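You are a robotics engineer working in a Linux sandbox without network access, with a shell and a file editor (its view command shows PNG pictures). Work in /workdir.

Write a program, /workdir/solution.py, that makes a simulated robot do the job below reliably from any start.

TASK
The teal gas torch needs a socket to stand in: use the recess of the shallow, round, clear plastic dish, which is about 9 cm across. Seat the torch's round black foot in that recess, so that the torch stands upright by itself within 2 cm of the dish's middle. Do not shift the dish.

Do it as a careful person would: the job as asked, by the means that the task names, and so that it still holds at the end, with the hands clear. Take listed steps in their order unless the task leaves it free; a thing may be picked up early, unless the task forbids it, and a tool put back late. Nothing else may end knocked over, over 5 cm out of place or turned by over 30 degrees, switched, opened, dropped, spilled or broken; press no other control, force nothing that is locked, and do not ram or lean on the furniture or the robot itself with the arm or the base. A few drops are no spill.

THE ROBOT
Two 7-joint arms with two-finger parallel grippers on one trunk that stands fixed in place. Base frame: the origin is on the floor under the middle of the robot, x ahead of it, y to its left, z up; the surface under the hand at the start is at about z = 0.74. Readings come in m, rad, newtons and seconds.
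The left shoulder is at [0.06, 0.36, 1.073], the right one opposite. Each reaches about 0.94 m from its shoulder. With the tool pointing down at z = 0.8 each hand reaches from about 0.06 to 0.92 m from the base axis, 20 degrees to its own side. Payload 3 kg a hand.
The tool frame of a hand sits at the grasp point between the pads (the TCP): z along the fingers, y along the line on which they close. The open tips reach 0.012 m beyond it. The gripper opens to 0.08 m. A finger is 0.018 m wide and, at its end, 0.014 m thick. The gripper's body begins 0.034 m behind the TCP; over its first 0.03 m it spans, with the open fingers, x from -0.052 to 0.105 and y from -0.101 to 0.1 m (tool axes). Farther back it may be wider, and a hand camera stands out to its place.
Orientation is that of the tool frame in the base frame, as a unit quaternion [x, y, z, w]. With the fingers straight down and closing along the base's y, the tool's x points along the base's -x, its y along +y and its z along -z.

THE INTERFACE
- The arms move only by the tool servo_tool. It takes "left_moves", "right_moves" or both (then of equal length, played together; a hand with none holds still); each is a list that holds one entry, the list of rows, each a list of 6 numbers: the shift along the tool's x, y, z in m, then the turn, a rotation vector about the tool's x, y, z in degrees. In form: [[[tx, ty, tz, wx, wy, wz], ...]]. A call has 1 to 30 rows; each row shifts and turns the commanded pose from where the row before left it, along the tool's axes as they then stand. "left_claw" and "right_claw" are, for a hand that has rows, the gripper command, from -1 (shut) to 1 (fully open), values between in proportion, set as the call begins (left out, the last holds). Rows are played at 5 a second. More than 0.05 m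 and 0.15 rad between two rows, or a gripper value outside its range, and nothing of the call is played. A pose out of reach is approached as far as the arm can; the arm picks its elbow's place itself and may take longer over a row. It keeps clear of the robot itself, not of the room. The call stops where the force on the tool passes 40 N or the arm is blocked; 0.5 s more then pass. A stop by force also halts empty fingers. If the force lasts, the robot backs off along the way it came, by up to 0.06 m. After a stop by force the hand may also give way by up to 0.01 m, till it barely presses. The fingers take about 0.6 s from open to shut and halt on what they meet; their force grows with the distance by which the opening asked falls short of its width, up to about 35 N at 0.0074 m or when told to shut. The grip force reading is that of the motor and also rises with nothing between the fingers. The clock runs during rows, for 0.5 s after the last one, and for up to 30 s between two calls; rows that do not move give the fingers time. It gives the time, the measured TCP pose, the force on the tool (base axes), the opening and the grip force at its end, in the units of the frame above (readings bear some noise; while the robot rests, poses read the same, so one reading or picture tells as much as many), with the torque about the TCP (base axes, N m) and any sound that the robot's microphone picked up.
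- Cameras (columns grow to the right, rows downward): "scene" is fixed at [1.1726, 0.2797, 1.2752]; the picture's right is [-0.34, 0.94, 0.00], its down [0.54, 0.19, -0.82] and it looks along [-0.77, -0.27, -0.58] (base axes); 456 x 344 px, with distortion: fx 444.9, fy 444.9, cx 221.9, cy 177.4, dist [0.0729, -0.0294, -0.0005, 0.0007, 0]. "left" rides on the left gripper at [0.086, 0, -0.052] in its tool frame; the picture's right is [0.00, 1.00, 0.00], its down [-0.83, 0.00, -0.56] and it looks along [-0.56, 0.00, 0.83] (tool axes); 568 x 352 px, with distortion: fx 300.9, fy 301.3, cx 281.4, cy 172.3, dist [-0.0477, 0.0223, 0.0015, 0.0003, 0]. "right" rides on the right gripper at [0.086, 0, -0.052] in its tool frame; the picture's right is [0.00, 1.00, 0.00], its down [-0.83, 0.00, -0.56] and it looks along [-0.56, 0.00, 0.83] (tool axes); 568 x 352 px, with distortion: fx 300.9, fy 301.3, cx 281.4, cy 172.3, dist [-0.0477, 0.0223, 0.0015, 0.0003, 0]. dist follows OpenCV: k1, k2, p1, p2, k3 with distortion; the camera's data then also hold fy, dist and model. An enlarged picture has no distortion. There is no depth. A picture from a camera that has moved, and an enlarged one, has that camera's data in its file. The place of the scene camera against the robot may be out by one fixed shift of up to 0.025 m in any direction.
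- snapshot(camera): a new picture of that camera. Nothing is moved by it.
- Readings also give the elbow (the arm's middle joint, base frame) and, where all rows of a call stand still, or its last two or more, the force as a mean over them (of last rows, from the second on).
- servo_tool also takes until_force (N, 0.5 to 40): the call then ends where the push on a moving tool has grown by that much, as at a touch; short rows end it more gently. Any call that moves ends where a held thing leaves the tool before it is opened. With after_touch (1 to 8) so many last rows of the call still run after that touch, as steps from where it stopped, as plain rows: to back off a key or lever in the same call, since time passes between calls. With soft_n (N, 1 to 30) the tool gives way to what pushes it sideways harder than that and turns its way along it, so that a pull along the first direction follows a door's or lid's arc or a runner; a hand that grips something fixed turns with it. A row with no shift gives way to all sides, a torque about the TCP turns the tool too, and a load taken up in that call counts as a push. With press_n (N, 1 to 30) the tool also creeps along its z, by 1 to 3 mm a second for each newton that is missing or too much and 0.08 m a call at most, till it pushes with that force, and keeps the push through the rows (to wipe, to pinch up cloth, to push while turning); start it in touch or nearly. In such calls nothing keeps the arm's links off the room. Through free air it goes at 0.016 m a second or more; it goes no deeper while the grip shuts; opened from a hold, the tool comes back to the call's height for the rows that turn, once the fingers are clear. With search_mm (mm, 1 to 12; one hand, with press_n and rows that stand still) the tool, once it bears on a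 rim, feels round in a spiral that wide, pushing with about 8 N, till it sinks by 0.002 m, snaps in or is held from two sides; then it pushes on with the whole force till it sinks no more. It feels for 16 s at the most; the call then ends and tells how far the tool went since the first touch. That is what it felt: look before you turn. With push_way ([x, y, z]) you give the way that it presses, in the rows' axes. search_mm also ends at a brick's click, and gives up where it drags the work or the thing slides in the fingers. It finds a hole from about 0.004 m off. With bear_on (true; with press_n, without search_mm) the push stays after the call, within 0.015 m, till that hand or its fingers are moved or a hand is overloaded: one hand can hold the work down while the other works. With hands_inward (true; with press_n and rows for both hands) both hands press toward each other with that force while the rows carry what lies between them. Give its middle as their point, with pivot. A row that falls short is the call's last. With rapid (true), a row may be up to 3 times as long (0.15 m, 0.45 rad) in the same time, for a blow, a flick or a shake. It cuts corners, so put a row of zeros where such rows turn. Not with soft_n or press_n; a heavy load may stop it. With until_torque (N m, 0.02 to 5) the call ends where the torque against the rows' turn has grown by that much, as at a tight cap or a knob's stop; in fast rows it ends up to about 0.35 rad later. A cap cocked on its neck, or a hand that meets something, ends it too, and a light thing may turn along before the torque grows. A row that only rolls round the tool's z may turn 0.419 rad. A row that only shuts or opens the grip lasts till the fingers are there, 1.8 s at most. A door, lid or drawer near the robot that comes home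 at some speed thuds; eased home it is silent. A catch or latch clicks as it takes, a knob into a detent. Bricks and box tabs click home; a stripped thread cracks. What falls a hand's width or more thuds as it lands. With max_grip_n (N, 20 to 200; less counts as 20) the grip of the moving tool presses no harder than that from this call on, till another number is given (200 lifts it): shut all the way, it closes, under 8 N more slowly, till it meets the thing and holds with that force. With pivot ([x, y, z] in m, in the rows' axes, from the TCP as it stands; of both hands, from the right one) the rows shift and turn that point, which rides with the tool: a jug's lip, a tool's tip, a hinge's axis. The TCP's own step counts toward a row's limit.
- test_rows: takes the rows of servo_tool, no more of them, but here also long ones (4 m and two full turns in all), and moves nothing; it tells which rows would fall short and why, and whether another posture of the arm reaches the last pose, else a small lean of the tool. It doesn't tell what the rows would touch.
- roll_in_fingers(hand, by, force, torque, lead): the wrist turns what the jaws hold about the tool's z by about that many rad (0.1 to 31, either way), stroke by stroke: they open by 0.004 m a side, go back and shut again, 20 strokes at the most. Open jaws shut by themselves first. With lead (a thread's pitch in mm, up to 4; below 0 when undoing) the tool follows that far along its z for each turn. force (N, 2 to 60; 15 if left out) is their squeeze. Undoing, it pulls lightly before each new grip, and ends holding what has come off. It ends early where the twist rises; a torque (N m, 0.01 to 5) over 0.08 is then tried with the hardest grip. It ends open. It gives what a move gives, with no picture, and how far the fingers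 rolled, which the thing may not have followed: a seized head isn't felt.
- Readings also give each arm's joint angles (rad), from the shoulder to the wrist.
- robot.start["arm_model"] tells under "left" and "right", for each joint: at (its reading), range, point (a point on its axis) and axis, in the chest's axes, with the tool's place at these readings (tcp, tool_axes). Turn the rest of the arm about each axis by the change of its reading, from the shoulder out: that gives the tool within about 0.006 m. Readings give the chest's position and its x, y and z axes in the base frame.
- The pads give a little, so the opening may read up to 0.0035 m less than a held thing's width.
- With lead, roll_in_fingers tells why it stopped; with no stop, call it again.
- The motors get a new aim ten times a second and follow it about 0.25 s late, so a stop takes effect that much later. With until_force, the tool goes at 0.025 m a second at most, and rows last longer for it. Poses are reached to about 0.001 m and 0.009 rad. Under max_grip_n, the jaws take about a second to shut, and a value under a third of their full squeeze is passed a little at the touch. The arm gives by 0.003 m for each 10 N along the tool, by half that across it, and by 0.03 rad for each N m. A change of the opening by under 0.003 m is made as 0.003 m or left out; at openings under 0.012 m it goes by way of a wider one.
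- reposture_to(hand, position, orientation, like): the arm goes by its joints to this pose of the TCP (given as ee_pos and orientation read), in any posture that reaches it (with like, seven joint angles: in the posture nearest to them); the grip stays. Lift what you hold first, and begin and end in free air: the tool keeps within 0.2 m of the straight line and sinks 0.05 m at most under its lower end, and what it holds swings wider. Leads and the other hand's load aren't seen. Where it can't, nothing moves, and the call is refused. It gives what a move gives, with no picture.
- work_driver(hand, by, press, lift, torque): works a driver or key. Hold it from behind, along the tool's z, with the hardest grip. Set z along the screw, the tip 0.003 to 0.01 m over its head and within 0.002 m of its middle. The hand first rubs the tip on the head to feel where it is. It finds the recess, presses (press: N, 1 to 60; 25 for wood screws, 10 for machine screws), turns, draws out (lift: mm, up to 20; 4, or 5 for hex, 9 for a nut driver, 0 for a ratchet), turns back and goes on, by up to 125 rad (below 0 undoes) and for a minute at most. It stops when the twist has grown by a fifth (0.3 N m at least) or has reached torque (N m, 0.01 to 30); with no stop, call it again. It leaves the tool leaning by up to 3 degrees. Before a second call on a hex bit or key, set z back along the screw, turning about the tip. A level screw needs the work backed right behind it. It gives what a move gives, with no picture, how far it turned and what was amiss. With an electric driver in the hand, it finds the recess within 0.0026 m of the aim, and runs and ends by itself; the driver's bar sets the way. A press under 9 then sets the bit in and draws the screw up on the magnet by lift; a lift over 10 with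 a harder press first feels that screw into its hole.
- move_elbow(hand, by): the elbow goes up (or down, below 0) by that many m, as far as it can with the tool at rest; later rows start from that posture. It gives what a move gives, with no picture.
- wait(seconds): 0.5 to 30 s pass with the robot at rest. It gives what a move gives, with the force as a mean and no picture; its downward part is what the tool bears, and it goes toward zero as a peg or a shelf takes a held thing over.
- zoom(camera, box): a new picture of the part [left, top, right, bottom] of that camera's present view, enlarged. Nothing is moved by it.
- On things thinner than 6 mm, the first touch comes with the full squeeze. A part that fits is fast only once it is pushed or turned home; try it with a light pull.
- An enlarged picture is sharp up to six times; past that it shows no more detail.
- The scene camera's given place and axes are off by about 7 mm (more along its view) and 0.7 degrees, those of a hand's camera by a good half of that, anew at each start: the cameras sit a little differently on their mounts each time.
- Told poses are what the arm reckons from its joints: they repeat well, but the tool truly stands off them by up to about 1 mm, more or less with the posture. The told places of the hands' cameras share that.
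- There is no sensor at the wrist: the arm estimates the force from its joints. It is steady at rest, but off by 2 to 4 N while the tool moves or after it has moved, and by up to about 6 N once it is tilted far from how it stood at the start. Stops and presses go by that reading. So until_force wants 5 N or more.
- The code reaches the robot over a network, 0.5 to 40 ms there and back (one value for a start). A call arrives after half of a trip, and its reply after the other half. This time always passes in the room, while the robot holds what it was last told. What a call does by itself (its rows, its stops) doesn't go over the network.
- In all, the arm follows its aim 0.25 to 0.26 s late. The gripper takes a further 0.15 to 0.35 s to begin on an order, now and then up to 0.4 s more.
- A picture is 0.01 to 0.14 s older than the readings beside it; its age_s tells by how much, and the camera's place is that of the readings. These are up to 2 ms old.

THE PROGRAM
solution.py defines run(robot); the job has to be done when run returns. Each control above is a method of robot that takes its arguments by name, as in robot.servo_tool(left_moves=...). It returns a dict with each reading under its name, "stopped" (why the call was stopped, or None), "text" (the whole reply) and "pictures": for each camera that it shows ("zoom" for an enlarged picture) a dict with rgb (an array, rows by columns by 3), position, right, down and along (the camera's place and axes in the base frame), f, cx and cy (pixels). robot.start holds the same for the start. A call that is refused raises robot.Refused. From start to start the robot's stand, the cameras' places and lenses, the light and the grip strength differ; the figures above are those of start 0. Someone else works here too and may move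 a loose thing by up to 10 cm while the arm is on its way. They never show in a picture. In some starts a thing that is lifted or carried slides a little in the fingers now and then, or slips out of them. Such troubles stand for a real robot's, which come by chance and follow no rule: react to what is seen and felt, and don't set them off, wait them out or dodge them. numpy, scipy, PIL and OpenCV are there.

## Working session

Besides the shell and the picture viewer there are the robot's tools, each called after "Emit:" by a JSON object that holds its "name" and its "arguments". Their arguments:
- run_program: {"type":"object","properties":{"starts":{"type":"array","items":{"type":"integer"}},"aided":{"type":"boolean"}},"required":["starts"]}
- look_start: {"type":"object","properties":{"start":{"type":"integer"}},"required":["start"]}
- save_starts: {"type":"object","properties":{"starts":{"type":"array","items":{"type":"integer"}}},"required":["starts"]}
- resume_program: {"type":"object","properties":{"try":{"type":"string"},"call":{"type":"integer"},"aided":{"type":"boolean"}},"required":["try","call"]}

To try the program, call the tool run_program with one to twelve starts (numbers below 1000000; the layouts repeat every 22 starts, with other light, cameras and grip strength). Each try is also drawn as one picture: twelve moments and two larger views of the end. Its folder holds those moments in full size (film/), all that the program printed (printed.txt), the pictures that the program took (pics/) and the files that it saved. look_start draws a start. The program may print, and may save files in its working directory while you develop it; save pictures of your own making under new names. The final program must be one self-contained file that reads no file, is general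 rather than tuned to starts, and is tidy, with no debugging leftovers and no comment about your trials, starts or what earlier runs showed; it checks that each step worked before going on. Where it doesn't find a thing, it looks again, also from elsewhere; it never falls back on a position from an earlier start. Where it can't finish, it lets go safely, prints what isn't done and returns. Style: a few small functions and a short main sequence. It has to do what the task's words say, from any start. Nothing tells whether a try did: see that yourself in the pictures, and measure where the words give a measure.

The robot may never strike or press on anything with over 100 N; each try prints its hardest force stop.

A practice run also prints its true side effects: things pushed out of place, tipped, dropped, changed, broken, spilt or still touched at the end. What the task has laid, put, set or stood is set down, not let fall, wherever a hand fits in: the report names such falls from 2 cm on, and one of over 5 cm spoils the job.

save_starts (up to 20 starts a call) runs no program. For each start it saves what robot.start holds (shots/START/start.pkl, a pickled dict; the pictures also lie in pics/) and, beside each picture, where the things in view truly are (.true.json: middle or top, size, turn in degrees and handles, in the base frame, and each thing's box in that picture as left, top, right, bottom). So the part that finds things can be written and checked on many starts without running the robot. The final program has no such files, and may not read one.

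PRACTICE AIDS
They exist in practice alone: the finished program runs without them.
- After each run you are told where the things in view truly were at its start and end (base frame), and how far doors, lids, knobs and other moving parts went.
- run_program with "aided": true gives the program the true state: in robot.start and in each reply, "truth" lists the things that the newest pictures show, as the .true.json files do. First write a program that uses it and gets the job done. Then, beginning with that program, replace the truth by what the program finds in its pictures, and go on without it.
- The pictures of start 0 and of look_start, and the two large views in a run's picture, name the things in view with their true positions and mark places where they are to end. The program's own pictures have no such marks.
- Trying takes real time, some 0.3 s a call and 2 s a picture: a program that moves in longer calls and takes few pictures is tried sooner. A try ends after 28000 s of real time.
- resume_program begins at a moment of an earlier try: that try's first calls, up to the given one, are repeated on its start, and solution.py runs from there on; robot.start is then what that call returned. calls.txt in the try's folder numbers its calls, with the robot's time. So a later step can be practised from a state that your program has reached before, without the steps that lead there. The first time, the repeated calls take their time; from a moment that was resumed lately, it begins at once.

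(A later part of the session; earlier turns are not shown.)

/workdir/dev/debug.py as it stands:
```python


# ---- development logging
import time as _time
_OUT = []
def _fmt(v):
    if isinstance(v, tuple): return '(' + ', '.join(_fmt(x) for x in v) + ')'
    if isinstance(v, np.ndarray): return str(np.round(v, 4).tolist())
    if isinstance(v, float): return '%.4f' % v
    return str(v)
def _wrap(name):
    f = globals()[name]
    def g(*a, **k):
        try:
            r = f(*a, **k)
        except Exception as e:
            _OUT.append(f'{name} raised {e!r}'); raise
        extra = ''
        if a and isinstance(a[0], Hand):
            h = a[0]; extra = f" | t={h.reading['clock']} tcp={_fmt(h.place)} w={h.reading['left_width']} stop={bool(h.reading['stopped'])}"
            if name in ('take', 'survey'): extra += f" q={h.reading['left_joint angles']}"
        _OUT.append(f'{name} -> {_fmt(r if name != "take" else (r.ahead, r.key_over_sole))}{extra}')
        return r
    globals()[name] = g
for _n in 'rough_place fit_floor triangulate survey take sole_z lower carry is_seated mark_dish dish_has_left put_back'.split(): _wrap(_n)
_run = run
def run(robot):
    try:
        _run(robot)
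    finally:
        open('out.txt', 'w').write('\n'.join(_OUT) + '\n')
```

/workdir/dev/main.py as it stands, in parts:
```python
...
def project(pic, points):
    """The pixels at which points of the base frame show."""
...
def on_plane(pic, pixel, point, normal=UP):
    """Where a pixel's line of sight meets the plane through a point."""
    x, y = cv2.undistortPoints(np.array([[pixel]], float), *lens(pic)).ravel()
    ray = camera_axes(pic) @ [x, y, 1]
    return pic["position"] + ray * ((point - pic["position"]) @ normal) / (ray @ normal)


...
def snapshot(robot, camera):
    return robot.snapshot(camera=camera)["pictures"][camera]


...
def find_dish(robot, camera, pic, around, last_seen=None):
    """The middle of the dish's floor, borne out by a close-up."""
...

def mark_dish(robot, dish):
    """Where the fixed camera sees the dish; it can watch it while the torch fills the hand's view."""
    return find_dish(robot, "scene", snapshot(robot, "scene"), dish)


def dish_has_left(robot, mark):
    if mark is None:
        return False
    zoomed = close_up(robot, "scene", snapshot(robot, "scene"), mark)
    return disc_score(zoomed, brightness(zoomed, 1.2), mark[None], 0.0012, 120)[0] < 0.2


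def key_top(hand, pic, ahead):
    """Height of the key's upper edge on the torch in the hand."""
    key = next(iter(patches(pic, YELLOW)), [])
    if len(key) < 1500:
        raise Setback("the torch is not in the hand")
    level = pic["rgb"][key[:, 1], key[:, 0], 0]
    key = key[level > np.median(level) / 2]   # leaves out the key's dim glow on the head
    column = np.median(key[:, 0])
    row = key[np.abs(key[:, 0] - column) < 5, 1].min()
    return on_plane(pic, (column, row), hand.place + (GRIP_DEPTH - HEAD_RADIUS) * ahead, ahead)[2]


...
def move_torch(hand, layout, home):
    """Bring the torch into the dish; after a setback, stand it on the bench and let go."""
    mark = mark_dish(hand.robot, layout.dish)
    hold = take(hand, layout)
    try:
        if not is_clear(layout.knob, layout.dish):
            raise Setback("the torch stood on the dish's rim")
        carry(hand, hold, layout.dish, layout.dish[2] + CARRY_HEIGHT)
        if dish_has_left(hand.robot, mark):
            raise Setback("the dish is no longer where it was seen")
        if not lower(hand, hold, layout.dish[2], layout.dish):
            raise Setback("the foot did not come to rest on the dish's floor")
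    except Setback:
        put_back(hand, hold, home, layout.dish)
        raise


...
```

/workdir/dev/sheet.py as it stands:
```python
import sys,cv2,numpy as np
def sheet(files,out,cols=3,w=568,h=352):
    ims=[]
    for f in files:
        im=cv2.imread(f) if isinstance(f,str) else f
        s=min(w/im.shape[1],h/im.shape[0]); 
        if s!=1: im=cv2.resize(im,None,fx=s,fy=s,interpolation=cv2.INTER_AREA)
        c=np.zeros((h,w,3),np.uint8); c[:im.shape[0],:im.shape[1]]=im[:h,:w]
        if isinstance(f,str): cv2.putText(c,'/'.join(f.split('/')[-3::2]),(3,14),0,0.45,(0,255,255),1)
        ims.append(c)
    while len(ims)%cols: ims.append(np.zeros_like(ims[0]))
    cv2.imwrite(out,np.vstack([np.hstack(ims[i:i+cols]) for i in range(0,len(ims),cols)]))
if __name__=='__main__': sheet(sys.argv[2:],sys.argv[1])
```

```bash
cd /workdir; cat > dev/brief.py <<'E'
import sys,re,glob
for d in sorted(glob.glob(sys.argv[1])):
    L=open(d+'/out.txt').read().splitlines(); print(d)
    g=[]
    for l in L:
        m=re.match(r'sole_z -> ([\d.]+).*tcp=\[[^,]+, [^,]+, ([\d.]+)',l)
        if m: g.append('%.1f'%((float(m[2])-float(m[1]))*1000))
        if 'raised' in l and not l.startswith(('sole','tri')): g.append('!'+l.split()[0])
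        if l.startswith('lower ->'): g.append('L'+l.split()[2][0])
    print('  grip',' '.join(g))
    if len(sys.argv)>2:
        print('  scene',' '.join(l.split()[1]+'/'+l.split()[4] for l in L if l.startswith('SCENE')))
        print('  ',[l for l in L if l.startswith(('FALSE','mark'))])
E
python dev/brief.py 'runs/012_*' 1
```

```text
runs/012_start1
  grip 74.5 75.0 74.2 74.8 74.9 74.2 74.2 74.5 74.8 74.8 74.3 74.2 LT
  scene 
   ['FALSE left [0.47, 0.48, 0.45, 0.05, 0.25, 0.1]', 'FALSE left [0.36, 0.32, 0.46, 0.09, 0.07, 0.16]', 'mark_dish -> None', 'FALSE left [0.34, 0.31, 0.33, 0.31, 0.14, 0.09, 0.1]']
runs/012_start12
  grip 74.3 74.0 75.1 75.2 75.2 76.1 76.3 75.0 76.2 75.1 76.1 77.0 LT
  scene 0.92/0.34 0.94/0.34 0.92/0.32 0.91/0.31 0.91/0.32 0.87/0.18 0.74/0.19 0.58/0.24 0.50/0.25 0.29/0.17 0.45/0.15 0.52/0.24
   ['FALSE left [0.46, 0.4, 0.34, 0.07, 0.13, 0.13]', 'FALSE left [0.37, 0.32, 0.39, 0.09, 0.11, 0.13]', 'FALSE scene [0.42, 0.31, 0.29, 0.14, 0.17, 0.25]', 'mark_dish -> [0.8379, 0.011, 0.7627]', 'FALSE left [0.35, 0.27, 0.31, 0.15, 0.14, 0.18]']
runs/012_start2
  grip 73.5 74.3 74.2 75.4 74.6 73.7 74.9 73.6 75.1 74.5 74.3 73.9 LT
  scene 
   ['FALSE left [0.36, 0.43, 0.27, 0.09, 0.16, 0.1]', 'FALSE left [0.28, 0.28, 0.35, 0.06, 0.1, 0.09]', 'mark_dish -> None', 'FALSE left [0.28, 0.26, 0.32, 0.32, 0.22, 0.02, 0.15]']
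runs/012_start20
  grip 73.9 78.4 78.3 77.3 77.9 79.5 79.1 79.0 78.0 78.2 78.8 79.4 LT
  scene 0.90/0.29 0.90/0.26 0.89/0.26 0.91/0.26 0.92/0.27 0.92/0.25 0.89/0.17 0.51/0.18 0.54/0.26 0.42/0.17 0.24/0.07 0.39/0.21
   ['FALSE left [0.4, 0.44, 0.34, 0.08, 0.19, 0.12]', 'FALSE left [0.35, 0.3, 0.37, 0.03, 0.09, 0.14]', 'FALSE scene [0.31, 0.35, 0.3, 0.15, 0.19, 0.24]', 'mark_dish -> [0.8446, 0.0901, 0.7583]', 'FALSE left [0.34, 0.27, 0.38, 0.17, 0.11, 0.1]']
runs/012_start3
  grip 74.6 74.1 73.2 73.3 74.3 73.7 74.0 73.8 73.6 73.6 73.6 73.8 LT
  scene 0.89/0.17 0.88/0.19 0.88/0.18 0.90/0.19 0.91/0.19 0.91/0.22 0.75/0.17 0.52/0.14 0.67/0.27 0.54/0.29 0.41/0.36 0.32/0.20
   ['FALSE left [0.45, 0.33, 0.36, 0.04, 0.15, 0.13]', 'FALSE left [0.43, 0.4, 0.32, 0.04, 0.1, 0.07]', 'FALSE scene [0.97, 0.47, 0.39, 0.27, 0.16, 0.18, 0.21]', 'mark_dish -> [0.8198, 0.1135, 0.7955]', 'FALSE left [0.41, 0.24, 0.27, 0.23, 0.12, 0.05]']
runs/012_start9
  grip 74.6 75.1 75.0 75.1 75.0 74.8 75.2 75.2 75.1 74.3 75.1 74.8 LT
  scene 0.88/0.22 0.87/0.21 0.88/0.19 0.89/0.25 0.89/0.22 0.74/0.14 0.61/0.17 0.59/0.23 0.55/0.32 0.47/0.31 0.36/0.31 0.31/0.27
   ['FALSE left [0.44, 0.39, 0.49, 0.07, 0.15, 0.09]', 'FALSE left [0.36, 0.44, 0.3, 0.07, 0.12, 0.2]', 'FALSE scene [0.31, 0.36, 0.34, 0.16, 0.12, 0.17]', 'mark_dish -> [0.785, 0.1154, 0.7793]', 'FALSE left [0.35, 0.34, 0.2, 0.17, 0.08, 0.13]']
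```

```bash
cd /workdir/dev; grep -B5 mark_dish ../runs/012_start1/out.txt ../runs/012_start2/out.txt | cut -c1-120; cat > s3.py <<'E'
from p8 import *
from sheet import sheet
F=[]
for n in (1,2):
    fs=sorted(glob.glob(f'../runs/012_start{n}/pics/*.png')); i=max(k for k,f in enumerate(fs) if 'scene' in f); F+=fs[i:i+3]
sheet(F,'s.png',cols=3,w=456,h=344)
E
python s3.py
```

```text
../runs/012_start1/out.txt-is_seated -> False
../runs/012_start1/out.txt-fit_floor -> (0.6100702, [0.8667, 0.011, 0.7486])
../runs/012_start1/out.txt-fit_floor -> (0.3715758, [0.7543, -0.0172, 0.7079])
../runs/012_start1/out.txt-fit_floor -> (0.38081396, [0.6597, 0.1251, 0.7921])
../runs/012_start1/out.txt-fit_floor -> (0.40640053, [0.6095, 0.0343, 0.7351])
../runs/012_start1/out.txt:mark_dish -> None
--
../runs/012_start2/out.txt-is_seated -> False
../runs/012_start2/out.txt-fit_floor -> (0.3794516, [1.1044, 0.0013, 0.7266])
../runs/012_start2/out.txt-fit_floor -> (0.26354322, [0.904, 0.0879, 0.7417])
../runs/012_start2/out.txt-fit_floor -> (0.15767646, [1.001, 0.0801, 0.7686])
../runs/012_start2/out.txt-fit_floor -> (0.3682142, [0.6231, -0.0079, 0.7178])
../runs/012_start2/out.txt:mark_dish -> None
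```

View /workdir/dev/s.png

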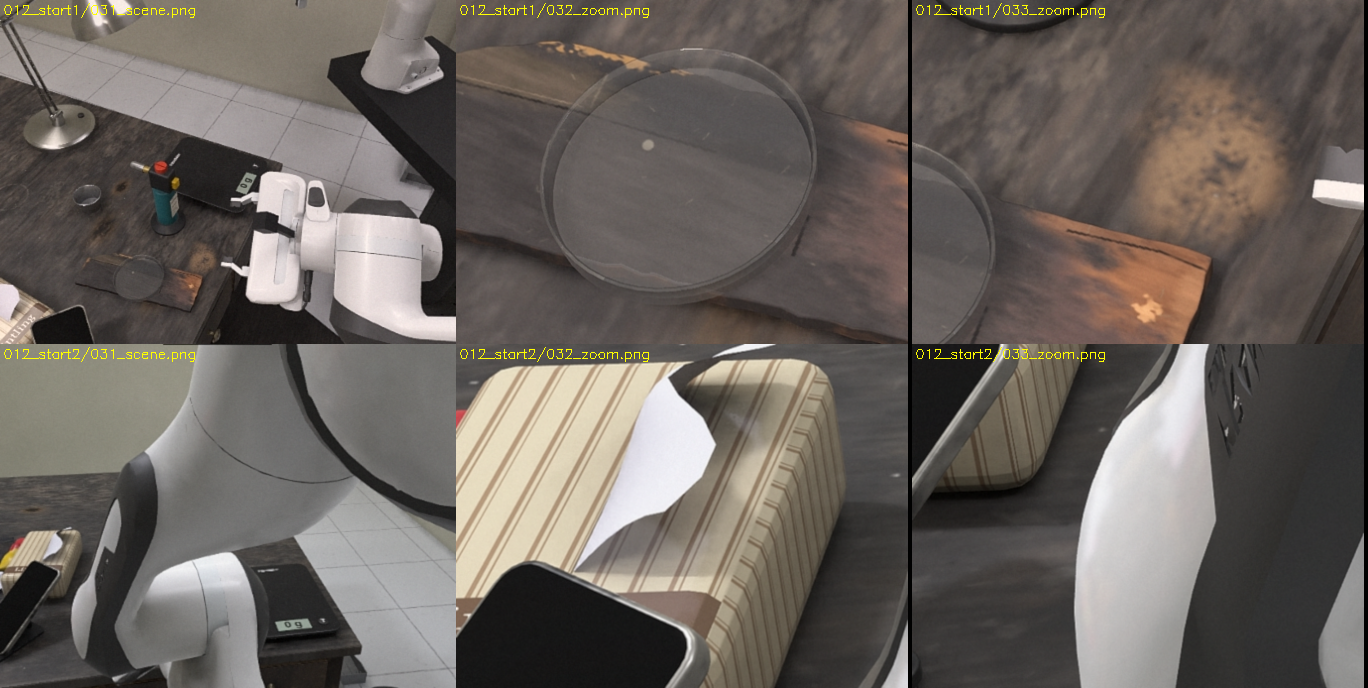

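```bash
cd /workdir/dev; python - <<'E'
s=open('main.py').read()
a=s.index('def mark_dish('); b=s.index('def key_top(')
s=s[:a]+'''def dish_from_afar(robot, dish):
    """Where the fixed camera sees the dish, or None if its view is not clear."""
    pic = snapshot(robot, "scene")
    seen = find_dish(robot, "scene", pic, dish)
    return None if seen is None else on_plane(pic, project(pic, seen), dish)


'''+s[b:]
s=s.replace('mark = mark_dish(hand.robot, layout.dish)','before = dish_from_afar(hand.robot, layout.dish)')
s=s.replace('''        if dish_has_left(hand.robot, mark):
''','''        now = None if before is None else dish_from_afar(hand.robot, layout.dish)
        if now is not None and np.linalg.norm(now - before) > 0.005:
''')
open('main.py','w').write(s)
d=open('debug.py').read().replace('mark_dish dish_has_left','dish_from_afar'); open('debug.py','w').write(d)
E
cat main.py debug.py > ../solution.py
```

```text
(no output)
```

Emit:
{"name": "run_program", "arguments": {"starts": [100,101,102,103,104,105,106,107,108,109,110,111]}}

```text
start 100: the program ran to its end; ended at 63 s after 83 calls; force stops 0; side effects: none; picture: runs/013_start100/film.png
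truly, at the start (base frame, m): butane torch middle [0.794, -0.087, 0.818], turned -135.0 degrees; clear wire dish middle [0.87, 0.036, 0.754], turned -135.0 degrees; kitchen scale tare button middle [0.561, -0.144, 0.759], slid to -0.0 (shut 0.0, open 0.002); kitchen scale middle [0.661, -0.166, 0.749], turned -135.0 degrees; torch igniter key middle [0.765, -0.057, 0.871], slid to -0.0 (shut 0.0, open 0.005); torch gas knob middle [0.783, -0.076, 0.901], turned to 0.0 degrees (shut 0.0, open 120.0); sooted clay tile middle [0.87, 0.036, 0.744], turned -45.0 degrees; phone middle [0.992, 0.167, 0.794], turned -177.0 degrees; end drawer middle [0.75, -0.168, 0.646], slid to 0.0 (shut 0.0, open 0.32)
truly, at the end (base frame, m): butane torch middle [0.881, 0.025, 0.83], turned -135.0 degrees; clear wire dish middle [0.87, 0.035, 0.754], turned -135.0 degrees; torch igniter key middle [0.851, 0.055, 0.883], slid to -0.0 (shut 0.0, open 0.005); torch gas knob middle [0.87, 0.036, 0.914], turned to 0.0 degrees (shut 0.0, open 120.0); sooted clay tile middle [0.87, 0.036, 0.744], turned -45.0 degrees; phone middle [0.992, 0.167, 0.794], turned -177.0 degrees; phone stand middle [0.992, 0.2, 0.77], turned -177.0 degrees; small plastic disc middle [0.99, 0.27, 0.742], turned -135.0 degrees; wire drawer middle [0.923, 0.007, 0.646], slid to 0.0 (shut 0.0, open 0.32); balled tissue middle [1.081, 0.192, 0.749]; kitchen scale middle [0.661, -0.166, 0.749], turned -135.0 degrees; brass shanked ball burr middle [1.055, 0.307, 0.742], turned -135.0 degrees; kitchen scale tare button middle [0.561, -0.144, 0.759], slid to -0.0 (shut 0.0, open 0.002); brass sheet middle [1.099, 0.253, 0.74], turned -135.0 degrees; striped tissue pack middle [1.108, 0.037, 0.768]; steel parts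 cup middle [0.926, -0.177, 0.758], turned -135.0 degrees
truly, parts that move: kitchen scale tare button slides from 0 (shut) to 2 (open) mm: -0 at the start, -0 to -0 on the way, -0 at the end; torch igniter key slides from 0 (shut) to 5 (open) mm: -0 at the start, -0 to -0 on the way, -0 at the end; torch gas knob turns from 0 (shut) to 120 (open) degrees: 0 at the start, 0 to 0 on the way, 0 at the end; end drawer slides from 0 (shut) to 320 (open) mm: 0 at the start, 0 to 0 on the way, 0 at the end; wire drawer slides from 0 (shut) to 320 (open) mm: 0 at the start, 0 to 0 on the way, 0 at the end; desk lamp switch slides from 0 (shut) to 2 (open) mm: -0 at the start, -0 to -0 on the way, -0 at the end; upper side drawer slides from 0 (shut) to 320 (open) mm: 45 at the start, 45 to 45 on the way, 45 at the end
Attempt 2: the views do not agree with each other.
Done: the torch stands in the dish.

start 101: the program ran to its end; ended at 51 s after 71 calls; force stops 0; side effects: none; picture: runs/013_start101/film.png
truly, at the start (base frame, m): butane torch middle [0.759, -0.051, 0.818], turned -135.0 degrees; clear wire dish middle [0.834, 0.071, 0.754], turned -135.0 degrees; torch gas knob middle [0.748, -0.041, 0.901], turned to 0.0 degrees (shut 0.0, open 120.0); torch igniter key middle [0.729, -0.022, 0.871], slid to -0.0 (shut 0.0, open 0.005); kitchen scale tare button middle [0.526, -0.109, 0.759], slid to -0.0 (shut 0.0, open 0.002); kitchen scale middle [0.626, -0.131, 0.749], turned -135.0 degrees; desk lamp middle [0.849, -0.34, 0.968], turned -135.0 degrees; steel parts cup middle [0.891, -0.141, 0.758], turned -135.0 degrees; end drawer middle [0.714, -0.132, 0.646], slid to 0.0 (shut 0.0, open 0.32)
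truly, at the end (base frame, m): butane torch middle [0.844, 0.061, 0.83], turned -135.0 degrees; clear wire dish middle [0.835, 0.071, 0.754], turned -135.0 degrees; torch igniter key middle [0.814, 0.09, 0.883], slid to -0.0 (shut 0.0, open 0.005); torch gas knob middle [0.833, 0.072, 0.914], turned to 0.0 degrees (shut 0.0, open 120.0); sooted clay tile middle [0.834, 0.071, 0.744], turned -45.0 degrees; phone middle [0.956, 0.202, 0.794], turned -177.0 degrees; phone stand middle [0.956, 0.235, 0.77], turned -177.0 degrees; small plastic disc middle [0.955, 0.305, 0.742], turned -135.0 degrees; wire drawer middle [0.888, 0.042, 0.646], slid to 0.0 (shut 0.0, open 0.32); balled tissue middle [1.046, 0.227, 0.749]; kitchen scale middle [0.626, -0.131, 0.749], turned -135.0 degrees; kitchen scale tare button middle [0.526, -0.109, 0.759], slid to -0.0 (shut 0.0, open 0.002); brass sheet middle [1.064, 0.289, 0.74], turned -135.0 degrees; striped tissue pack middle [1.072, 0.072, 0.768]; steel parts cup middle [0.891, -0.141, 0.758], turned -135.0 degrees; red wire coil middle [1.074, 0.282, 0.759], turned -135.0 degrees
truly, parts that move: torch gas knob turns from 0 (shut) to 120 (open) degrees: 0 at the start, 0 to 0 on the way, 0 at the end; torch igniter key slides from 0 (shut) to 5 (open) mm: -0 at the start, -0 to -0 on the way, -0 at the end; kitchen scale tare button slides from 0 (shut) to 2 (open) mm: -0 at the start, -0 to -0 on the way, -0 at the end; end drawer slides from 0 (shut) to 320 (open) mm: 0 at the start, 0 to 0 on the way, 0 at the end; wire drawer slides from 0 (shut) to 320 (open) mm: 0 at the start, 0 to 0 on the way, 0 at the end; desk lamp switch slides from 0 (shut) to 2 (open) mm: -0 at the start, -0 to -0 on the way, -0 at the end
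Done: the torch stands in the dish.

start 102: the program ran to its end; ended at 54 s after 71 calls; force stops 0; side effects: none; picture: runs/013_start102/film.png
truly, at the start (base frame, m): butane torch middle [0.794, -0.087, 0.818], turned -135.0 degrees; clear wire dish middle [0.87, 0.036, 0.754], turned -135.0 degrees; kitchen scale tare button middle [0.561, -0.144, 0.759], slid to -0.0 (shut 0.0, open 0.002); kitchen scale middle [0.661, -0.166, 0.749], turned -135.0 degrees; torch igniter key middle [0.765, -0.057, 0.871], slid to -0.0 (shut 0.0, open 0.005); torch gas knob middle [0.783, -0.076, 0.901], turned to 0.0 degrees (shut 0.0, open 120.0); sooted clay tile middle [0.87, 0.036, 0.744], turned -45.0 degrees
truly, at the end (base frame, m): butane torch middle [0.879, 0.025, 0.83], turned -135.0 degrees; clear wire dish middle [0.87, 0.035, 0.754], turned -135.0 degrees; torch igniter key middle [0.85, 0.054, 0.883], slid to -0.0 (shut 0.0, open 0.005); torch gas knob middle [0.869, 0.036, 0.914], turned to 0.0 degrees (shut 0.0, open 120.0); sooted clay tile middle [0.87, 0.036, 0.744], turned -45.0 degrees; phone middle [0.992, 0.167, 0.794], turned -177.0 degrees; phone stand middle [0.992, 0.2, 0.77], turned -177.0 degrees; small plastic disc middle [0.99, 0.27, 0.742], turned -135.0 degrees; wire drawer middle [0.923, 0.007, 0.646], slid to 0.0 (shut 0.0, open 0.32); balled tissue middle [1.081, 0.192, 0.749]; kitchen scale middle [0.661, -0.166, 0.749], turned -135.0 degrees; brass shanked ball burr middle [1.055, 0.307, 0.742], turned -135.0 degrees; kitchen scale tare button middle [0.561, -0.144, 0.759], slid to -0.0 (shut 0.0, open 0.002); striped tissue pack middle [1.108, 0.037, 0.768]; steel parts cup middle [0.926, -0.177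, 0.758], turned -135.0 degrees; red wire coil middle [1.109, 0.247, 0.759], turned -135.0 degrees
truly, parts that move: kitchen scale tare button slides from 0 (shut) to 2 (open) mm: -0 at the start, -0 to -0 on the way, -0 at the end; torch igniter key slides from 0 (shut) to 5 (open) mm: -0 at the start, -0 to -0 on the way, -0 at the end; torch gas knob turns from 0 (shut) to 120 (open) degrees: 0 at the start, 0 to 0 on the way, 0 at the end; end drawer slides from 0 (shut) to 320 (open) mm: 0 at the start, 0 to 0 on the way, 0 at the end; wire drawer slides from 0 (shut) to 320 (open) mm: 0 at the start, 0 to 0 on the way, 0 at the end; desk lamp switch slides from 0 (shut) to 2 (open) mm: -0 at the start, -0 to -0 on the way, -0 at the end; upper side drawer slides from 0 (shut) to 320 (open) mm: 45 at the start, 45 to 45 on the way, 45 at the end
Done: the torch stands in the dish.

start 103: the program ran to its end; ended at 51 s after 71 calls; force stops 0; side effects: none; picture: runs/013_start103/film.png
truly, at the start (base frame, m): butane torch middle [0.759, -0.051, 0.818], turned -135.0 degrees; clear wire dish middle [0.834, 0.071, 0.754], turned -135.0 degrees; kitchen scale tare button middle [0.526, -0.109, 0.759], slid to -0.0 (shut 0.0, open 0.002); kitchen scale middle [0.626, -0.131, 0.749], turned -135.0 degrees; torch gas knob middle [0.748, -0.041, 0.901], turned to 0.0 degrees (shut 0.0, open 120.0); torch igniter key middle [0.729, -0.022, 0.871], slid to -0.0 (shut 0.0, open 0.005); desk lamp middle [0.849, -0.34, 0.968], turned -135.0 degrees; end drawer middle [0.714, -0.132, 0.646], slid to 0.0 (shut 0.0, open 0.32); steel parts cup middle [0.891, -0.141, 0.758], turned -135.0 degrees
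truly, at the end (base frame, m): butane torch middle [0.844, 0.061, 0.83], turned -135.0 degrees; clear wire dish middle [0.834, 0.071, 0.754], turned -135.0 degrees; torch igniter key middle [0.814, 0.09, 0.883], slid to -0.0 (shut 0.0, open 0.005); torch gas knob middle [0.833, 0.071, 0.914], turned to 0.0 degrees (shut 0.0, open 120.0); sooted clay tile middle [0.834, 0.071, 0.744], turned -45.0 degrees; phone middle [0.956, 0.202, 0.794], turned -177.0 degrees; phone stand middle [0.956, 0.235, 0.77], turned -177.0 degrees; small plastic disc middle [0.955, 0.305, 0.742], turned -135.0 degrees; wire drawer middle [0.888, 0.042, 0.646], slid to 0.0 (shut 0.0, open 0.32); balled tissue middle [1.046, 0.227, 0.749]; kitchen scale middle [0.626, -0.131, 0.749], turned -135.0 degrees; kitchen scale tare button middle [0.526, -0.109, 0.759], slid to -0.0 (shut 0.0, open 0.002); striped tissue pack middle [1.072, 0.072, 0.768]; brass sheet middle [1.064, 0.289, 0.74], turned -135.0 degrees; steel parts cup middle [0.891, -0.141, 0.758], turned -135.0 degrees; red wire coil middle [1.074, 0.282, 0.759], turned -135.0 degrees
truly, parts that move: kitchen scale tare button slides from 0 (shut) to 2 (open) mm: -0 at the start, -0 to -0 on the way, -0 at the end; torch gas knob turns from 0 (shut) to 120 (open) degrees: 0 at the start, 0 to 0 on the way, 0 at the end; torch igniter key slides from 0 (shut) to 5 (open) mm: -0 at the start, -0 to -0 on the way, -0 at the end; end drawer slides from 0 (shut) to 320 (open) mm: 0 at the start, 0 to 0 on the way, 0 at the end; wire drawer slides from 0 (shut) to 320 (open) mm: 0 at the start, 0 to 0 on the way, 0 at the end; desk lamp switch slides from 0 (shut) to 2 (open) mm: -0 at the start, -0 to -0 on the way, -0 at the end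; upper side drawer slides from 0 (shut) to 320 (open) mm: 45 at the start, 45 to 45 on the way, 45 at the end
Done: the torch stands in the dish.

start 104: the program ran to its end; ended at 74 s after 102 calls; force stops 0; side effects: none; picture: runs/013_start104/film.png
truly, at the start (base frame, m): butane torch middle [0.794, -0.087, 0.818], turned -135.0 degrees; clear wire dish middle [0.87, 0.036, 0.754], turned -135.0 degrees; kitchen scale tare button middle [0.561, -0.144, 0.759], slid to -0.0 (shut 0.0, open 0.002); kitchen scale middle [0.661, -0.166, 0.749], turned -135.0 degrees; torch gas knob middle [0.783, -0.076, 0.901], turned to 0.0 degrees (shut 0.0, open 120.0); torch igniter key middle [0.765, -0.057, 0.871], slid to -0.0 (shut 0.0, open 0.005)
truly, at the end (base frame, m): butane torch middle [0.879, 0.025, 0.83], turned -134.0 degrees; clear wire dish middle [0.87, 0.035, 0.754], turned -135.0 degrees; torch igniter key middle [0.849, 0.054, 0.883], slid to -0.0 (shut 0.0, open 0.005); torch gas knob middle [0.869, 0.035, 0.914], turned to 0.0 degrees (shut 0.0, open 120.0); sooted clay tile middle [0.87, 0.036, 0.744], turned -45.0 degrees; phone middle [0.992, 0.167, 0.794], turned -177.0 degrees; phone stand middle [0.992, 0.2, 0.77], turned -177.0 degrees; small plastic disc middle [0.99, 0.27, 0.742], turned -135.0 degrees; wire drawer middle [0.923, 0.007, 0.646], slid to 0.0 (shut 0.0, open 0.32); balled tissue middle [1.081, 0.192, 0.749]; kitchen scale middle [0.661, -0.166, 0.749], turned -135.0 degrees; brass shanked ball burr middle [1.055, 0.307, 0.742], turned -135.0 degrees; kitchen scale tare button middle [0.561, -0.144, 0.759], slid to -0.0 (shut 0.0, open 0.002); striped tissue pack middle [1.108, 0.037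, 0.768]; steel parts cup middle [0.926, -0.177, 0.758], turned -135.0 degrees; red wire coil middle [1.109, 0.247, 0.759], turned -135.0 degrees
truly, parts that move: kitchen scale tare button slides from 0 (shut) to 2 (open) mm: -0 at the start, -0 to -0 on the way, -0 at the end; torch gas knob turns from 0 (shut) to 120 (open) degrees: 0 at the start, 0 to 0 on the way, 0 at the end; torch igniter key slides from 0 (shut) to 5 (open) mm: -0 at the start, -0 to -0 on the way, -0 at the end; wire drawer slides from 0 (shut) to 320 (open) mm: 0 at the start, 0 to 0 on the way, 0 at the end; end drawer slides from 0 (shut) to 320 (open) mm: 0 at the start, 0 to 0 on the way, 0 at the end; desk lamp switch slides from 0 (shut) to 2 (open) mm: -0 at the start, -0 to -0 on the way, -0 at the end
Attempt 1: the torch slipped in the fingers.
Done: the torch stands in the dish.

start 105: the program ran to its end; ended at 53 s after 71 calls; force stops 0; side effects: none; picture: runs/013_start105/film.png
truly, at the start (base frame, m): butane torch middle [0.759, -0.051, 0.818], turned -135.0 degrees; clear wire dish middle [0.834, 0.071, 0.754], turned -135.0 degrees; torch gas knob middle [0.748, -0.041, 0.901], turned to 0.0 degrees (shut 0.0, open 120.0); kitchen scale tare button middle [0.526, -0.109, 0.759], slid to -0.0 (shut 0.0, open 0.002); torch igniter key middle [0.729, -0.022, 0.871], slid to -0.0 (shut 0.0, open 0.005); kitchen scale middle [0.626, -0.131, 0.749], turned -135.0 degrees
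truly, at the end (base frame, m): butane torch middle [0.846, 0.061, 0.83], turned -135.0 degrees; clear wire dish middle [0.834, 0.071, 0.754], turned -135.0 degrees; torch igniter key middle [0.817, 0.09, 0.883], slid to -0.0 (shut 0.0, open 0.005); torch gas knob middle [0.836, 0.071, 0.914], turned to 0.0 degrees (shut 0.0, open 120.0); sooted clay tile middle [0.834, 0.071, 0.744], turned -45.0 degrees; phone middle [0.956, 0.202, 0.794], turned -177.0 degrees; phone stand middle [0.956, 0.235, 0.77], turned -177.0 degrees; small plastic disc middle [0.955, 0.305, 0.742], turned -135.0 degrees; wire drawer middle [0.888, 0.042, 0.646], slid to 0.0 (shut 0.0, open 0.32); balled tissue middle [1.046, 0.227, 0.749]; kitchen scale middle [0.626, -0.131, 0.749], turned -135.0 degrees; brass shanked ball burr middle [1.02, 0.343, 0.742], turned -135.0 degrees; kitchen scale tare button middle [0.526, -0.109, 0.759], slid to -0.0 (shut 0.0, open 0.002); brass sheet middle [1.064, 0.289, 0.74], turned -135.0 degrees; striped tissue pack middle [1.072, 0.072, 0.768]; steel parts cup middle [0.891, -0.141, 0.758], turned -135.0 degrees
truly, parts that move: torch gas knob turns from 0 (shut) to 120 (open) degrees: 0 at the start, 0 to 0 on the way, 0 at the end; kitchen scale tare button slides from 0 (shut) to 2 (open) mm: -0 at the start, -0 to -0 on the way, -0 at the end; torch igniter key slides from 0 (shut) to 5 (open) mm: -0 at the start, -0 to -0 on the way, -0 at the end; end drawer slides from 0 (shut) to 320 (open) mm: 0 at the start, 0 to 0 on the way, 0 at the end; wire drawer slides from 0 (shut) to 320 (open) mm: 0 at the start, 0 to 0 on the way, 0 at the end; desk lamp switch slides from 0 (shut) to 2 (open) mm: -0 at the start, -0 to -0 on the way, -0 at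 the end
Done: the torch stands in the dish.

start 106: the program ran to its end; ended at 51 s after 71 calls; force stops 0; side effects: none; picture: runs/013_start106/film.png
truly, at the start (base frame, m): butane torch middle [0.759, -0.051, 0.818], turned -135.0 degrees; clear wire dish middle [0.834, 0.071, 0.754], turned -135.0 degrees; torch igniter key middle [0.729, -0.022, 0.871], slid to -0.0 (shut 0.0, open 0.005); kitchen scale tare button middle [0.526, -0.109, 0.759], slid to -0.0 (shut 0.0, open 0.002); torch gas knob middle [0.748, -0.041, 0.901], turned to 0.0 degrees (shut 0.0, open 120.0); kitchen scale middle [0.626, -0.131, 0.749], turned -135.0 degrees; sooted clay tile middle [0.834, 0.071, 0.744], turned -45.0 degrees; desk lamp middle [0.849, -0.34, 0.968], turned -135.0 degrees
truly, at the end (base frame, m): butane torch middle [0.844, 0.062, 0.83], turned -135.0 degrees; clear wire dish middle [0.834, 0.071, 0.754], turned -135.0 degrees; torch igniter key middle [0.815, 0.092, 0.883], slid to -0.0 (shut 0.0, open 0.005); torch gas knob middle [0.833, 0.072, 0.914], turned to 0.0 degrees (shut 0.0, open 120.0); sooted clay tile middle [0.834, 0.071, 0.744], turned -45.0 degrees; phone middle [0.956, 0.202, 0.794], turned -177.0 degrees; phone stand middle [0.956, 0.235, 0.77], turned -177.0 degrees; small plastic disc middle [0.955, 0.305, 0.742], turned -135.0 degrees; wire drawer middle [0.888, 0.042, 0.646], slid to 0.0 (shut 0.0, open 0.32); balled tissue middle [1.046, 0.227, 0.749]; kitchen scale middle [0.626, -0.131, 0.749], turned -135.0 degrees; brass shanked ball burr middle [1.02, 0.343, 0.742], turned -135.0 degrees; kitchen scale tare button middle [0.526, -0.109, 0.759], slid to -0.0 (shut 0.0, open 0.002); striped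 tissue pack middle [1.072, 0.072, 0.768]; brass sheet middle [1.064, 0.289, 0.74], turned -135.0 degrees; steel parts cup middle [0.891, -0.141, 0.758], turned -135.0 degrees
truly, parts that move: torch igniter key slides from 0 (shut) to 5 (open) mm: -0 at the start, -0 to -0 on the way, -0 at the end; kitchen scale tare button slides from 0 (shut) to 2 (open) mm: -0 at the start, -0 to -0 on the way, -0 at the end; torch gas knob turns from 0 (shut) to 120 (open) degrees: 0 at the start, 0 to 0 on the way, 0 at the end; end drawer slides from 0 (shut) to 320 (open) mm: 0 at the start, 0 to 0 on the way, 0 at the end; wire drawer slides from 0 (shut) to 320 (open) mm: 0 at the start, 0 to 0 on the way, 0 at the end; desk lamp switch slides from 0 (shut) to 2 (open) mm: -0 at the start, -0 to -0 on the way, -0 at the end
Done: the torch stands in the dish.

start 107: the program ran to its end; ended at 48 s after 71 calls; force stops 0; side effects: none; picture: runs/013_start107/film.png
truly, at the start (base frame, m): butane torch middle [0.759, -0.051, 0.818], turned -135.0 degrees; clear wire dish middle [0.834, 0.071, 0.754], turned -135.0 degrees; kitchen scale tare button middle [0.526, -0.109, 0.759], slid to -0.0 (shut 0.0, open 0.002); kitchen scale middle [0.626, -0.131, 0.749], turned -135.0 degrees; torch gas knob middle [0.748, -0.041, 0.901], turned to 0.0 degrees (shut 0.0, open 120.0); torch igniter key middle [0.729, -0.022, 0.871], slid to -0.0 (shut 0.0, open 0.005); end drawer middle [0.714, -0.132, 0.646], slid to 0.0 (shut 0.0, open 0.32); sooted clay tile middle [0.834, 0.071, 0.744], turned -45.0 degrees; desk lamp middle [0.849, -0.34, 0.968], turned -135.0 degrees; steel parts cup middle [0.891, -0.141, 0.758], turned -135.0 degrees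; phone middle [0.956, 0.202, 0.794], turned -177.0 degrees
truly, at the end (base frame, m): butane torch middle [0.845, 0.061, 0.83], turned -135.0 degrees; clear wire dish middle [0.834, 0.071, 0.754], turned -135.0 degrees; torch igniter key middle [0.815, 0.09, 0.883], slid to -0.0 (shut 0.0, open 0.005); torch gas knob middle [0.834, 0.071, 0.914], turned to 0.0 degrees (shut 0.0, open 120.0); sooted clay tile middle [0.834, 0.071, 0.744], turned -45.0 degrees; phone middle [0.956, 0.202, 0.794], turned -177.0 degrees; phone stand middle [0.956, 0.235, 0.77], turned -177.0 degrees; small plastic disc middle [0.955, 0.305, 0.742], turned -135.0 degrees; wire drawer middle [0.888, 0.042, 0.646], slid to 0.0 (shut 0.0, open 0.32); balled tissue middle [1.046, 0.227, 0.749]; kitchen scale middle [0.626, -0.131, 0.749], turned -135.0 degrees; kitchen scale tare button middle [0.526, -0.109, 0.759], slid to -0.0 (shut 0.0, open 0.002); striped tissue pack middle [1.072, 0.072, 0.768]; brass sheet middle [1.064, 0.289, 0.74], turned -135.0 degrees; steel parts cup middle [0.891, -0.141, 0.758], turned -135.0 degrees; red wire coil middle [1.074, 0.282, 0.759], turned -135.0 degrees
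truly, parts that move: kitchen scale tare button slides from 0 (shut) to 2 (open) mm: -0 at the start, -0 to -0 on the way, -0 at the end; torch gas knob turns from 0 (shut) to 120 (open) degrees: 0 at the start, 0 to 0 on the way, 0 at the end; torch igniter key slides from 0 (shut) to 5 (open) mm: -0 at the start, -0 to -0 on the way, -0 at the end; end drawer slides from 0 (shut) to 320 (open) mm: 0 at the start, 0 to 0 on the way, 0 at the end; wire drawer slides from 0 (shut) to 320 (open) mm: 0 at the start, 0 to 0 on the way, 0 at the end; desk lamp switch slides from 0 (shut) to 2 (open) mm: -0 at the start, -0 to -0 on the way, -0 at the end; upper side drawer slides from 0 (shut) to 320 (open) mm: 45 at the start, 45 to 45 on the way, 45 at the end
Done: the torch stands in the dish.

start 108: the program ran to its end; ended at 51 s after 74 calls; force stops 0; side effects: none; picture: runs/013_start108/film.png
truly, at the start (base frame, m): butane torch middle [0.759, -0.051, 0.818], turned -135.0 degrees; clear wire dish middle [0.834, 0.071, 0.754], turned -135.0 degrees; torch gas knob middle [0.748, -0.041, 0.901], turned to 0.0 degrees (shut 0.0, open 120.0); torch igniter key middle [0.729, -0.022, 0.871], slid to -0.0 (shut 0.0, open 0.005); kitchen scale tare button middle [0.526, -0.109, 0.759], slid to -0.0 (shut 0.0, open 0.002); kitchen scale middle [0.626, -0.131, 0.749], turned -135.0 degrees; sooted clay tile middle [0.834, 0.071, 0.744], turned -45.0 degrees; desk lamp middle [0.849, -0.34, 0.968], turned -135.0 degrees
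truly, at the end (base frame, m): butane torch middle [0.846, 0.06, 0.83], turned -135.0 degrees; clear wire dish middle [0.834, 0.071, 0.754], turned -135.0 degrees; torch igniter key middle [0.816, 0.09, 0.883], slid to -0.0 (shut 0.0, open 0.005); torch gas knob middle [0.835, 0.071, 0.914], turned to 0.0 degrees (shut 0.0, open 120.0); sooted clay tile middle [0.834, 0.071, 0.744], turned -45.0 degrees; phone middle [0.956, 0.202, 0.794], turned -177.0 degrees; phone stand middle [0.956, 0.235, 0.77], turned -177.0 degrees; small plastic disc middle [0.955, 0.305, 0.742], turned -135.0 degrees; wire drawer middle [0.888, 0.042, 0.646], slid to 0.0 (shut 0.0, open 0.32); balled tissue middle [1.046, 0.227, 0.749]; kitchen scale middle [0.626, -0.131, 0.749], turned -135.0 degrees; brass shanked ball burr middle [1.02, 0.343, 0.742], turned -135.0 degrees; kitchen scale tare button middle [0.526, -0.109, 0.759], slid to -0.0 (shut 0.0, open 0.002); brass sheet middle [1.064, 0.289, 0.74], turned -135.0 degrees; striped tissue pack middle [1.072, 0.072, 0.768]; steel parts cup middle [0.891, -0.141, 0.758], turned -135.0 degrees
truly, parts that move: torch gas knob turns from 0 (shut) to 120 (open) degrees: 0 at the start, 0 to 0 on the way, 0 at the end; torch igniter key slides from 0 (shut) to 5 (open) mm: -0 at the start, -0 to -0 on the way, -0 at the end; kitchen scale tare button slides from 0 (shut) to 2 (open) mm: -0 at the start, -0 to -0 on the way, -0 at the end; end drawer slides from 0 (shut) to 320 (open) mm: 0 at the start, 0 to 0 on the way, 0 at the end; wire drawer slides from 0 (shut) to 320 (open) mm: 0 at the start, 0 to 0 on the way, 0 at the end; desk lamp switch slides from 0 (shut) to 2 (open) mm: -0 at the start, -0 to -0 on the way, -0 at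 the end
Done: the torch stands in the dish.

start 109: the program ran to its end; ended at 54 s after 70 calls; force stops 0; side effects: none; picture: runs/013_start109/film.png
truly, at the start (base frame, m): butane torch middle [0.759, -0.051, 0.818], turned -135.0 degrees; clear wire dish middle [0.834, 0.071, 0.754], turned -135.0 degrees; torch gas knob middle [0.748, -0.041, 0.901], turned to 0.0 degrees (shut 0.0, open 120.0); torch igniter key middle [0.729, -0.022, 0.871], slid to -0.0 (shut 0.0, open 0.005); kitchen scale middle [0.626, -0.131, 0.749], turned -135.0 degrees; kitchen scale tare button middle [0.526, -0.109, 0.759], slid to -0.0 (shut 0.0, open 0.002); desk lamp middle [0.849, -0.34, 0.968], turned -135.0 degrees; steel parts cup middle [0.891, -0.141, 0.758], turned -135.0 degrees; end drawer middle [0.714, -0.132, 0.646], slid to 0.0 (shut 0.0, open 0.32); desk lamp switch middle [0.867, -0.424, 0.762], slid to -0.0 (shut 0.0, open 0.002); sooted clay tile middle [0.834, 0.071, 0.744], turned -45.0 degrees
truly, at the end (base frame, m): butane torch middle [0.844, 0.06, 0.83], turned -135.0 degrees; clear wire dish middle [0.834, 0.071, 0.754], turned -135.0 degrees; torch igniter key middle [0.815, 0.09, 0.883], slid to -0.0 (shut 0.0, open 0.005); torch gas knob middle [0.834, 0.071, 0.914], turned to 0.0 degrees (shut 0.0, open 120.0); sooted clay tile middle [0.834, 0.071, 0.744], turned -45.0 degrees; phone middle [0.956, 0.202, 0.794], turned -177.0 degrees; phone stand middle [0.956, 0.235, 0.77], turned -177.0 degrees; small plastic disc middle [0.955, 0.305, 0.742], turned -135.0 degrees; wire drawer middle [0.888, 0.042, 0.646], slid to 0.0 (shut 0.0, open 0.32); balled tissue middle [1.046, 0.227, 0.749]; kitchen scale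 middle [0.626, -0.131, 0.749], turned -135.0 degrees; kitchen scale tare button middle [0.526, -0.109, 0.759], slid to -0.0 (shut 0.0, open 0.002); striped tissue pack middle [1.072, 0.072, 0.768]; brass sheet middle [1.064, 0.289, 0.74], turned -135.0 degrees; steel parts cup middle [0.891, -0.141, 0.758], turned -135.0 degrees; red wire coil middle [1.074, 0.282, 0.759], turned -135.0 degrees
truly, parts that move: torch gas knob turns from 0 (shut) to 120 (open) degrees: 0 at the start, 0 to 0 on the way, 0 at the end; torch igniter key slides from 0 (shut) to 5 (open) mm: -0 at the start, -0 to -0 on the way, -0 at the end; kitchen scale tare button slides from 0 (shut) to 2 (open) mm: -0 at the start, -0 to -0 on the way, -0 at the end; end drawer slides from 0 (shut) to 320 (open) mm: 0 at the start, 0 to 0 on the way, 0 at the end; desk lamp switch slides from 0 (shut) to 2 (open) mm: -0 at the start, -0 to -0 on the way, -0 at the end; wire drawer slides from 0 (shut) to 320 (open) mm: 0 at the start, 0 to 0 on the way, 0 at the end
Done: the torch stands in the dish.

start 110: the program ran to its end; ended at 50 s after 71 calls; force stops 0; side effects: none; picture: runs/013_start110/film.png
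truly, at the start (base frame, m): butane torch middle [0.723, -0.016, 0.818], turned -135.0 degrees; clear wire dish middle [0.799, 0.106, 0.754], turned -135.0 degrees; kitchen scale tare button middle [0.491, -0.074, 0.759], slid to -0.0 (shut 0.0, open 0.002); torch gas knob middle [0.713, -0.006, 0.901], turned to 0.0 degrees (shut 0.0, open 120.0); torch igniter key middle [0.694, 0.013, 0.871], slid to -0.0 (shut 0.0, open 0.005); kitchen scale middle [0.59, -0.095, 0.749], turned -135.0 degrees; sooted clay tile middle [0.799, 0.106, 0.744], turned -45.0 degrees; phone middle [0.921, 0.237, 0.794], turned -177.0 degrees
truly, at the end (base frame, m): butane torch middle [0.809, 0.097, 0.83], turned -135.0 degrees; clear wire dish middle [0.799, 0.106, 0.754], turned -135.0 degrees; torch igniter key middle [0.779, 0.126, 0.883], slid to -0.0 (shut 0.0, open 0.005); torch gas knob middle [0.798, 0.107, 0.914], turned to 0.0 degrees (shut 0.0, open 120.0); sooted clay tile middle [0.799, 0.106, 0.744], turned -45.0 degrees; phone middle [0.921, 0.237, 0.794], turned -177.0 degrees; phone stand middle [0.921, 0.27, 0.77], turned -177.0 degrees; wire drawer middle [0.853, 0.077, 0.646], slid to 0.0 (shut 0.0, open 0.32); kitchen scale middle [0.59, -0.095, 0.749], turned -135.0 degrees; balled tissue middle [1.011, 0.262, 0.749]; kitchen scale tare button middle [0.491, -0.074, 0.759], slid to -0.0 (shut 0.0, open 0.002); striped tissue pack middle [1.037, 0.108, 0.768]; steel parts cup middle [0.856, -0.106, 0.758], turned -135.0 degrees; brass sheet middle [1.028, 0.324, 0.74], turned -135.0 degrees; end drawer middle [0.679, -0.097, 0.646], slid to 0.0 (shut 0.0, open 0.32); red wire coil middle [1.039, 0.317, 0.759], turned -135.0 degrees
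truly, parts that move: kitchen scale tare button slides from 0 (shut) to 2 (open) mm: -0 at the start, -0 to -0 on the way, -0 at the end; torch gas knob turns from 0 (shut) to 120 (open) degrees: 0 at the start, 0 to 0 on the way, 0 at the end; torch igniter key slides from 0 (shut) to 5 (open) mm: -0 at the start, -0 to -0 on the way, -0 at the end; end drawer slides from 0 (shut) to 320 (open) mm: 0 at the start, 0 to 0 on the way, 0 at the end; wire drawer slides from 0 (shut) to 320 (open) mm: 0 at the start, 0 to 0 on the way, 0 at the end; desk lamp switch slides from 0 (shut) to 2 (open) mm: -0 at the start, -0 to -0 on the way, -0 at the end
Done: the torch stands in the dish.

start 111: the program ran to its end; ended at 52 s after 71 calls; force stops 0; side effects: none; picture: runs/013_start111/film.png
truly, at the start (base frame, m): butane torch middle [0.794, -0.087, 0.818], turned -135.0 degrees; clear wire dish middle [0.87, 0.036, 0.754], turned -135.0 degrees; kitchen scale tare button middle [0.561, -0.144, 0.759], slid to -0.0 (shut 0.0, open 0.002); torch gas knob middle [0.783, -0.076, 0.901], turned to 0.0 degrees (shut 0.0, open 120.0); kitchen scale middle [0.661, -0.166, 0.749], turned -135.0 degrees; torch igniter key middle [0.765, -0.057, 0.871], slid to -0.0 (shut 0.0, open 0.005); end drawer middle [0.75, -0.168, 0.646], slid to 0.0 (shut 0.0, open 0.32); desk lamp middle [0.884, -0.375, 0.968], turned -135.0 degrees; steel parts cup middle [0.926, -0.177, 0.758], turned -135.0 degrees; desk lamp switch middle [0.902, -0.459, 0.762], slid to -0.0 (shut 0.0, open 0.002)
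truly, at the end (base frame, m): butane torch middle [0.88, 0.025, 0.83], turned -135.0 degrees; clear wire dish middle [0.87, 0.035, 0.754], turned -135.0 degrees; torch igniter key middle [0.85, 0.054, 0.883], slid to -0.0 (shut 0.0, open 0.005); torch gas knob middle [0.869, 0.035, 0.914], turned to 0.0 degrees (shut 0.0, open 120.0); sooted clay tile middle [0.87, 0.036, 0.744], turned -45.0 degrees; phone middle [0.992, 0.167, 0.794], turned -177.0 degrees; phone stand middle [0.992, 0.2, 0.77], turned -177.0 degrees; small plastic disc middle [0.99, 0.27, 0.742], turned -135.0 degrees; wire drawer middle [0.923, 0.007, 0.646], slid to 0.0 (shut 0.0, open 0.32); kitchen scale middle [0.661, -0.166, 0.749], turned -135.0 degrees; balled tissue middle [1.081, 0.192, 0.749]; brass shanked ball burr middle [1.055, 0.307, 0.742], turned -135.0 degrees; kitchen scale tare button middle [0.561, -0.144, 0.759], slid to -0.0 (shut 0.0, open 0.002); striped tissue pack middle [1.108, 0.037, 0.768]; steel parts cup middle [0.926, -0.177, 0.758], turned -135.0 degrees; end drawer middle [0.75, -0.168, 0.646], slid to 0.0 (shut 0.0, open 0.32)
truly, parts that move: kitchen scale tare button slides from 0 (shut) to 2 (open) mm: -0 at the start, -0 to -0 on the way, -0 at the end; torch gas knob turns from 0 (shut) to 120 (open) degrees: 0 at the start, 0 to 0 on the way, 0 at the end; torch igniter key slides from 0 (shut) to 5 (open) mm: -0 at the start, -0 to -0 on the way, -0 at the end; end drawer slides from 0 (shut) to 320 (open) mm: 0 at the start, 0 to 0 on the way, 0 at the end; desk lamp switch slides from 0 (shut) to 2 (open) mm: -0 at the start, -0 to -0 on the way, -0 at the end; wire drawer slides from 0 (shut) to 320 (open) mm: 0 at the start, 0 to 0 on the way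, 0 at the end
Done: the torch stands in the dish.
```

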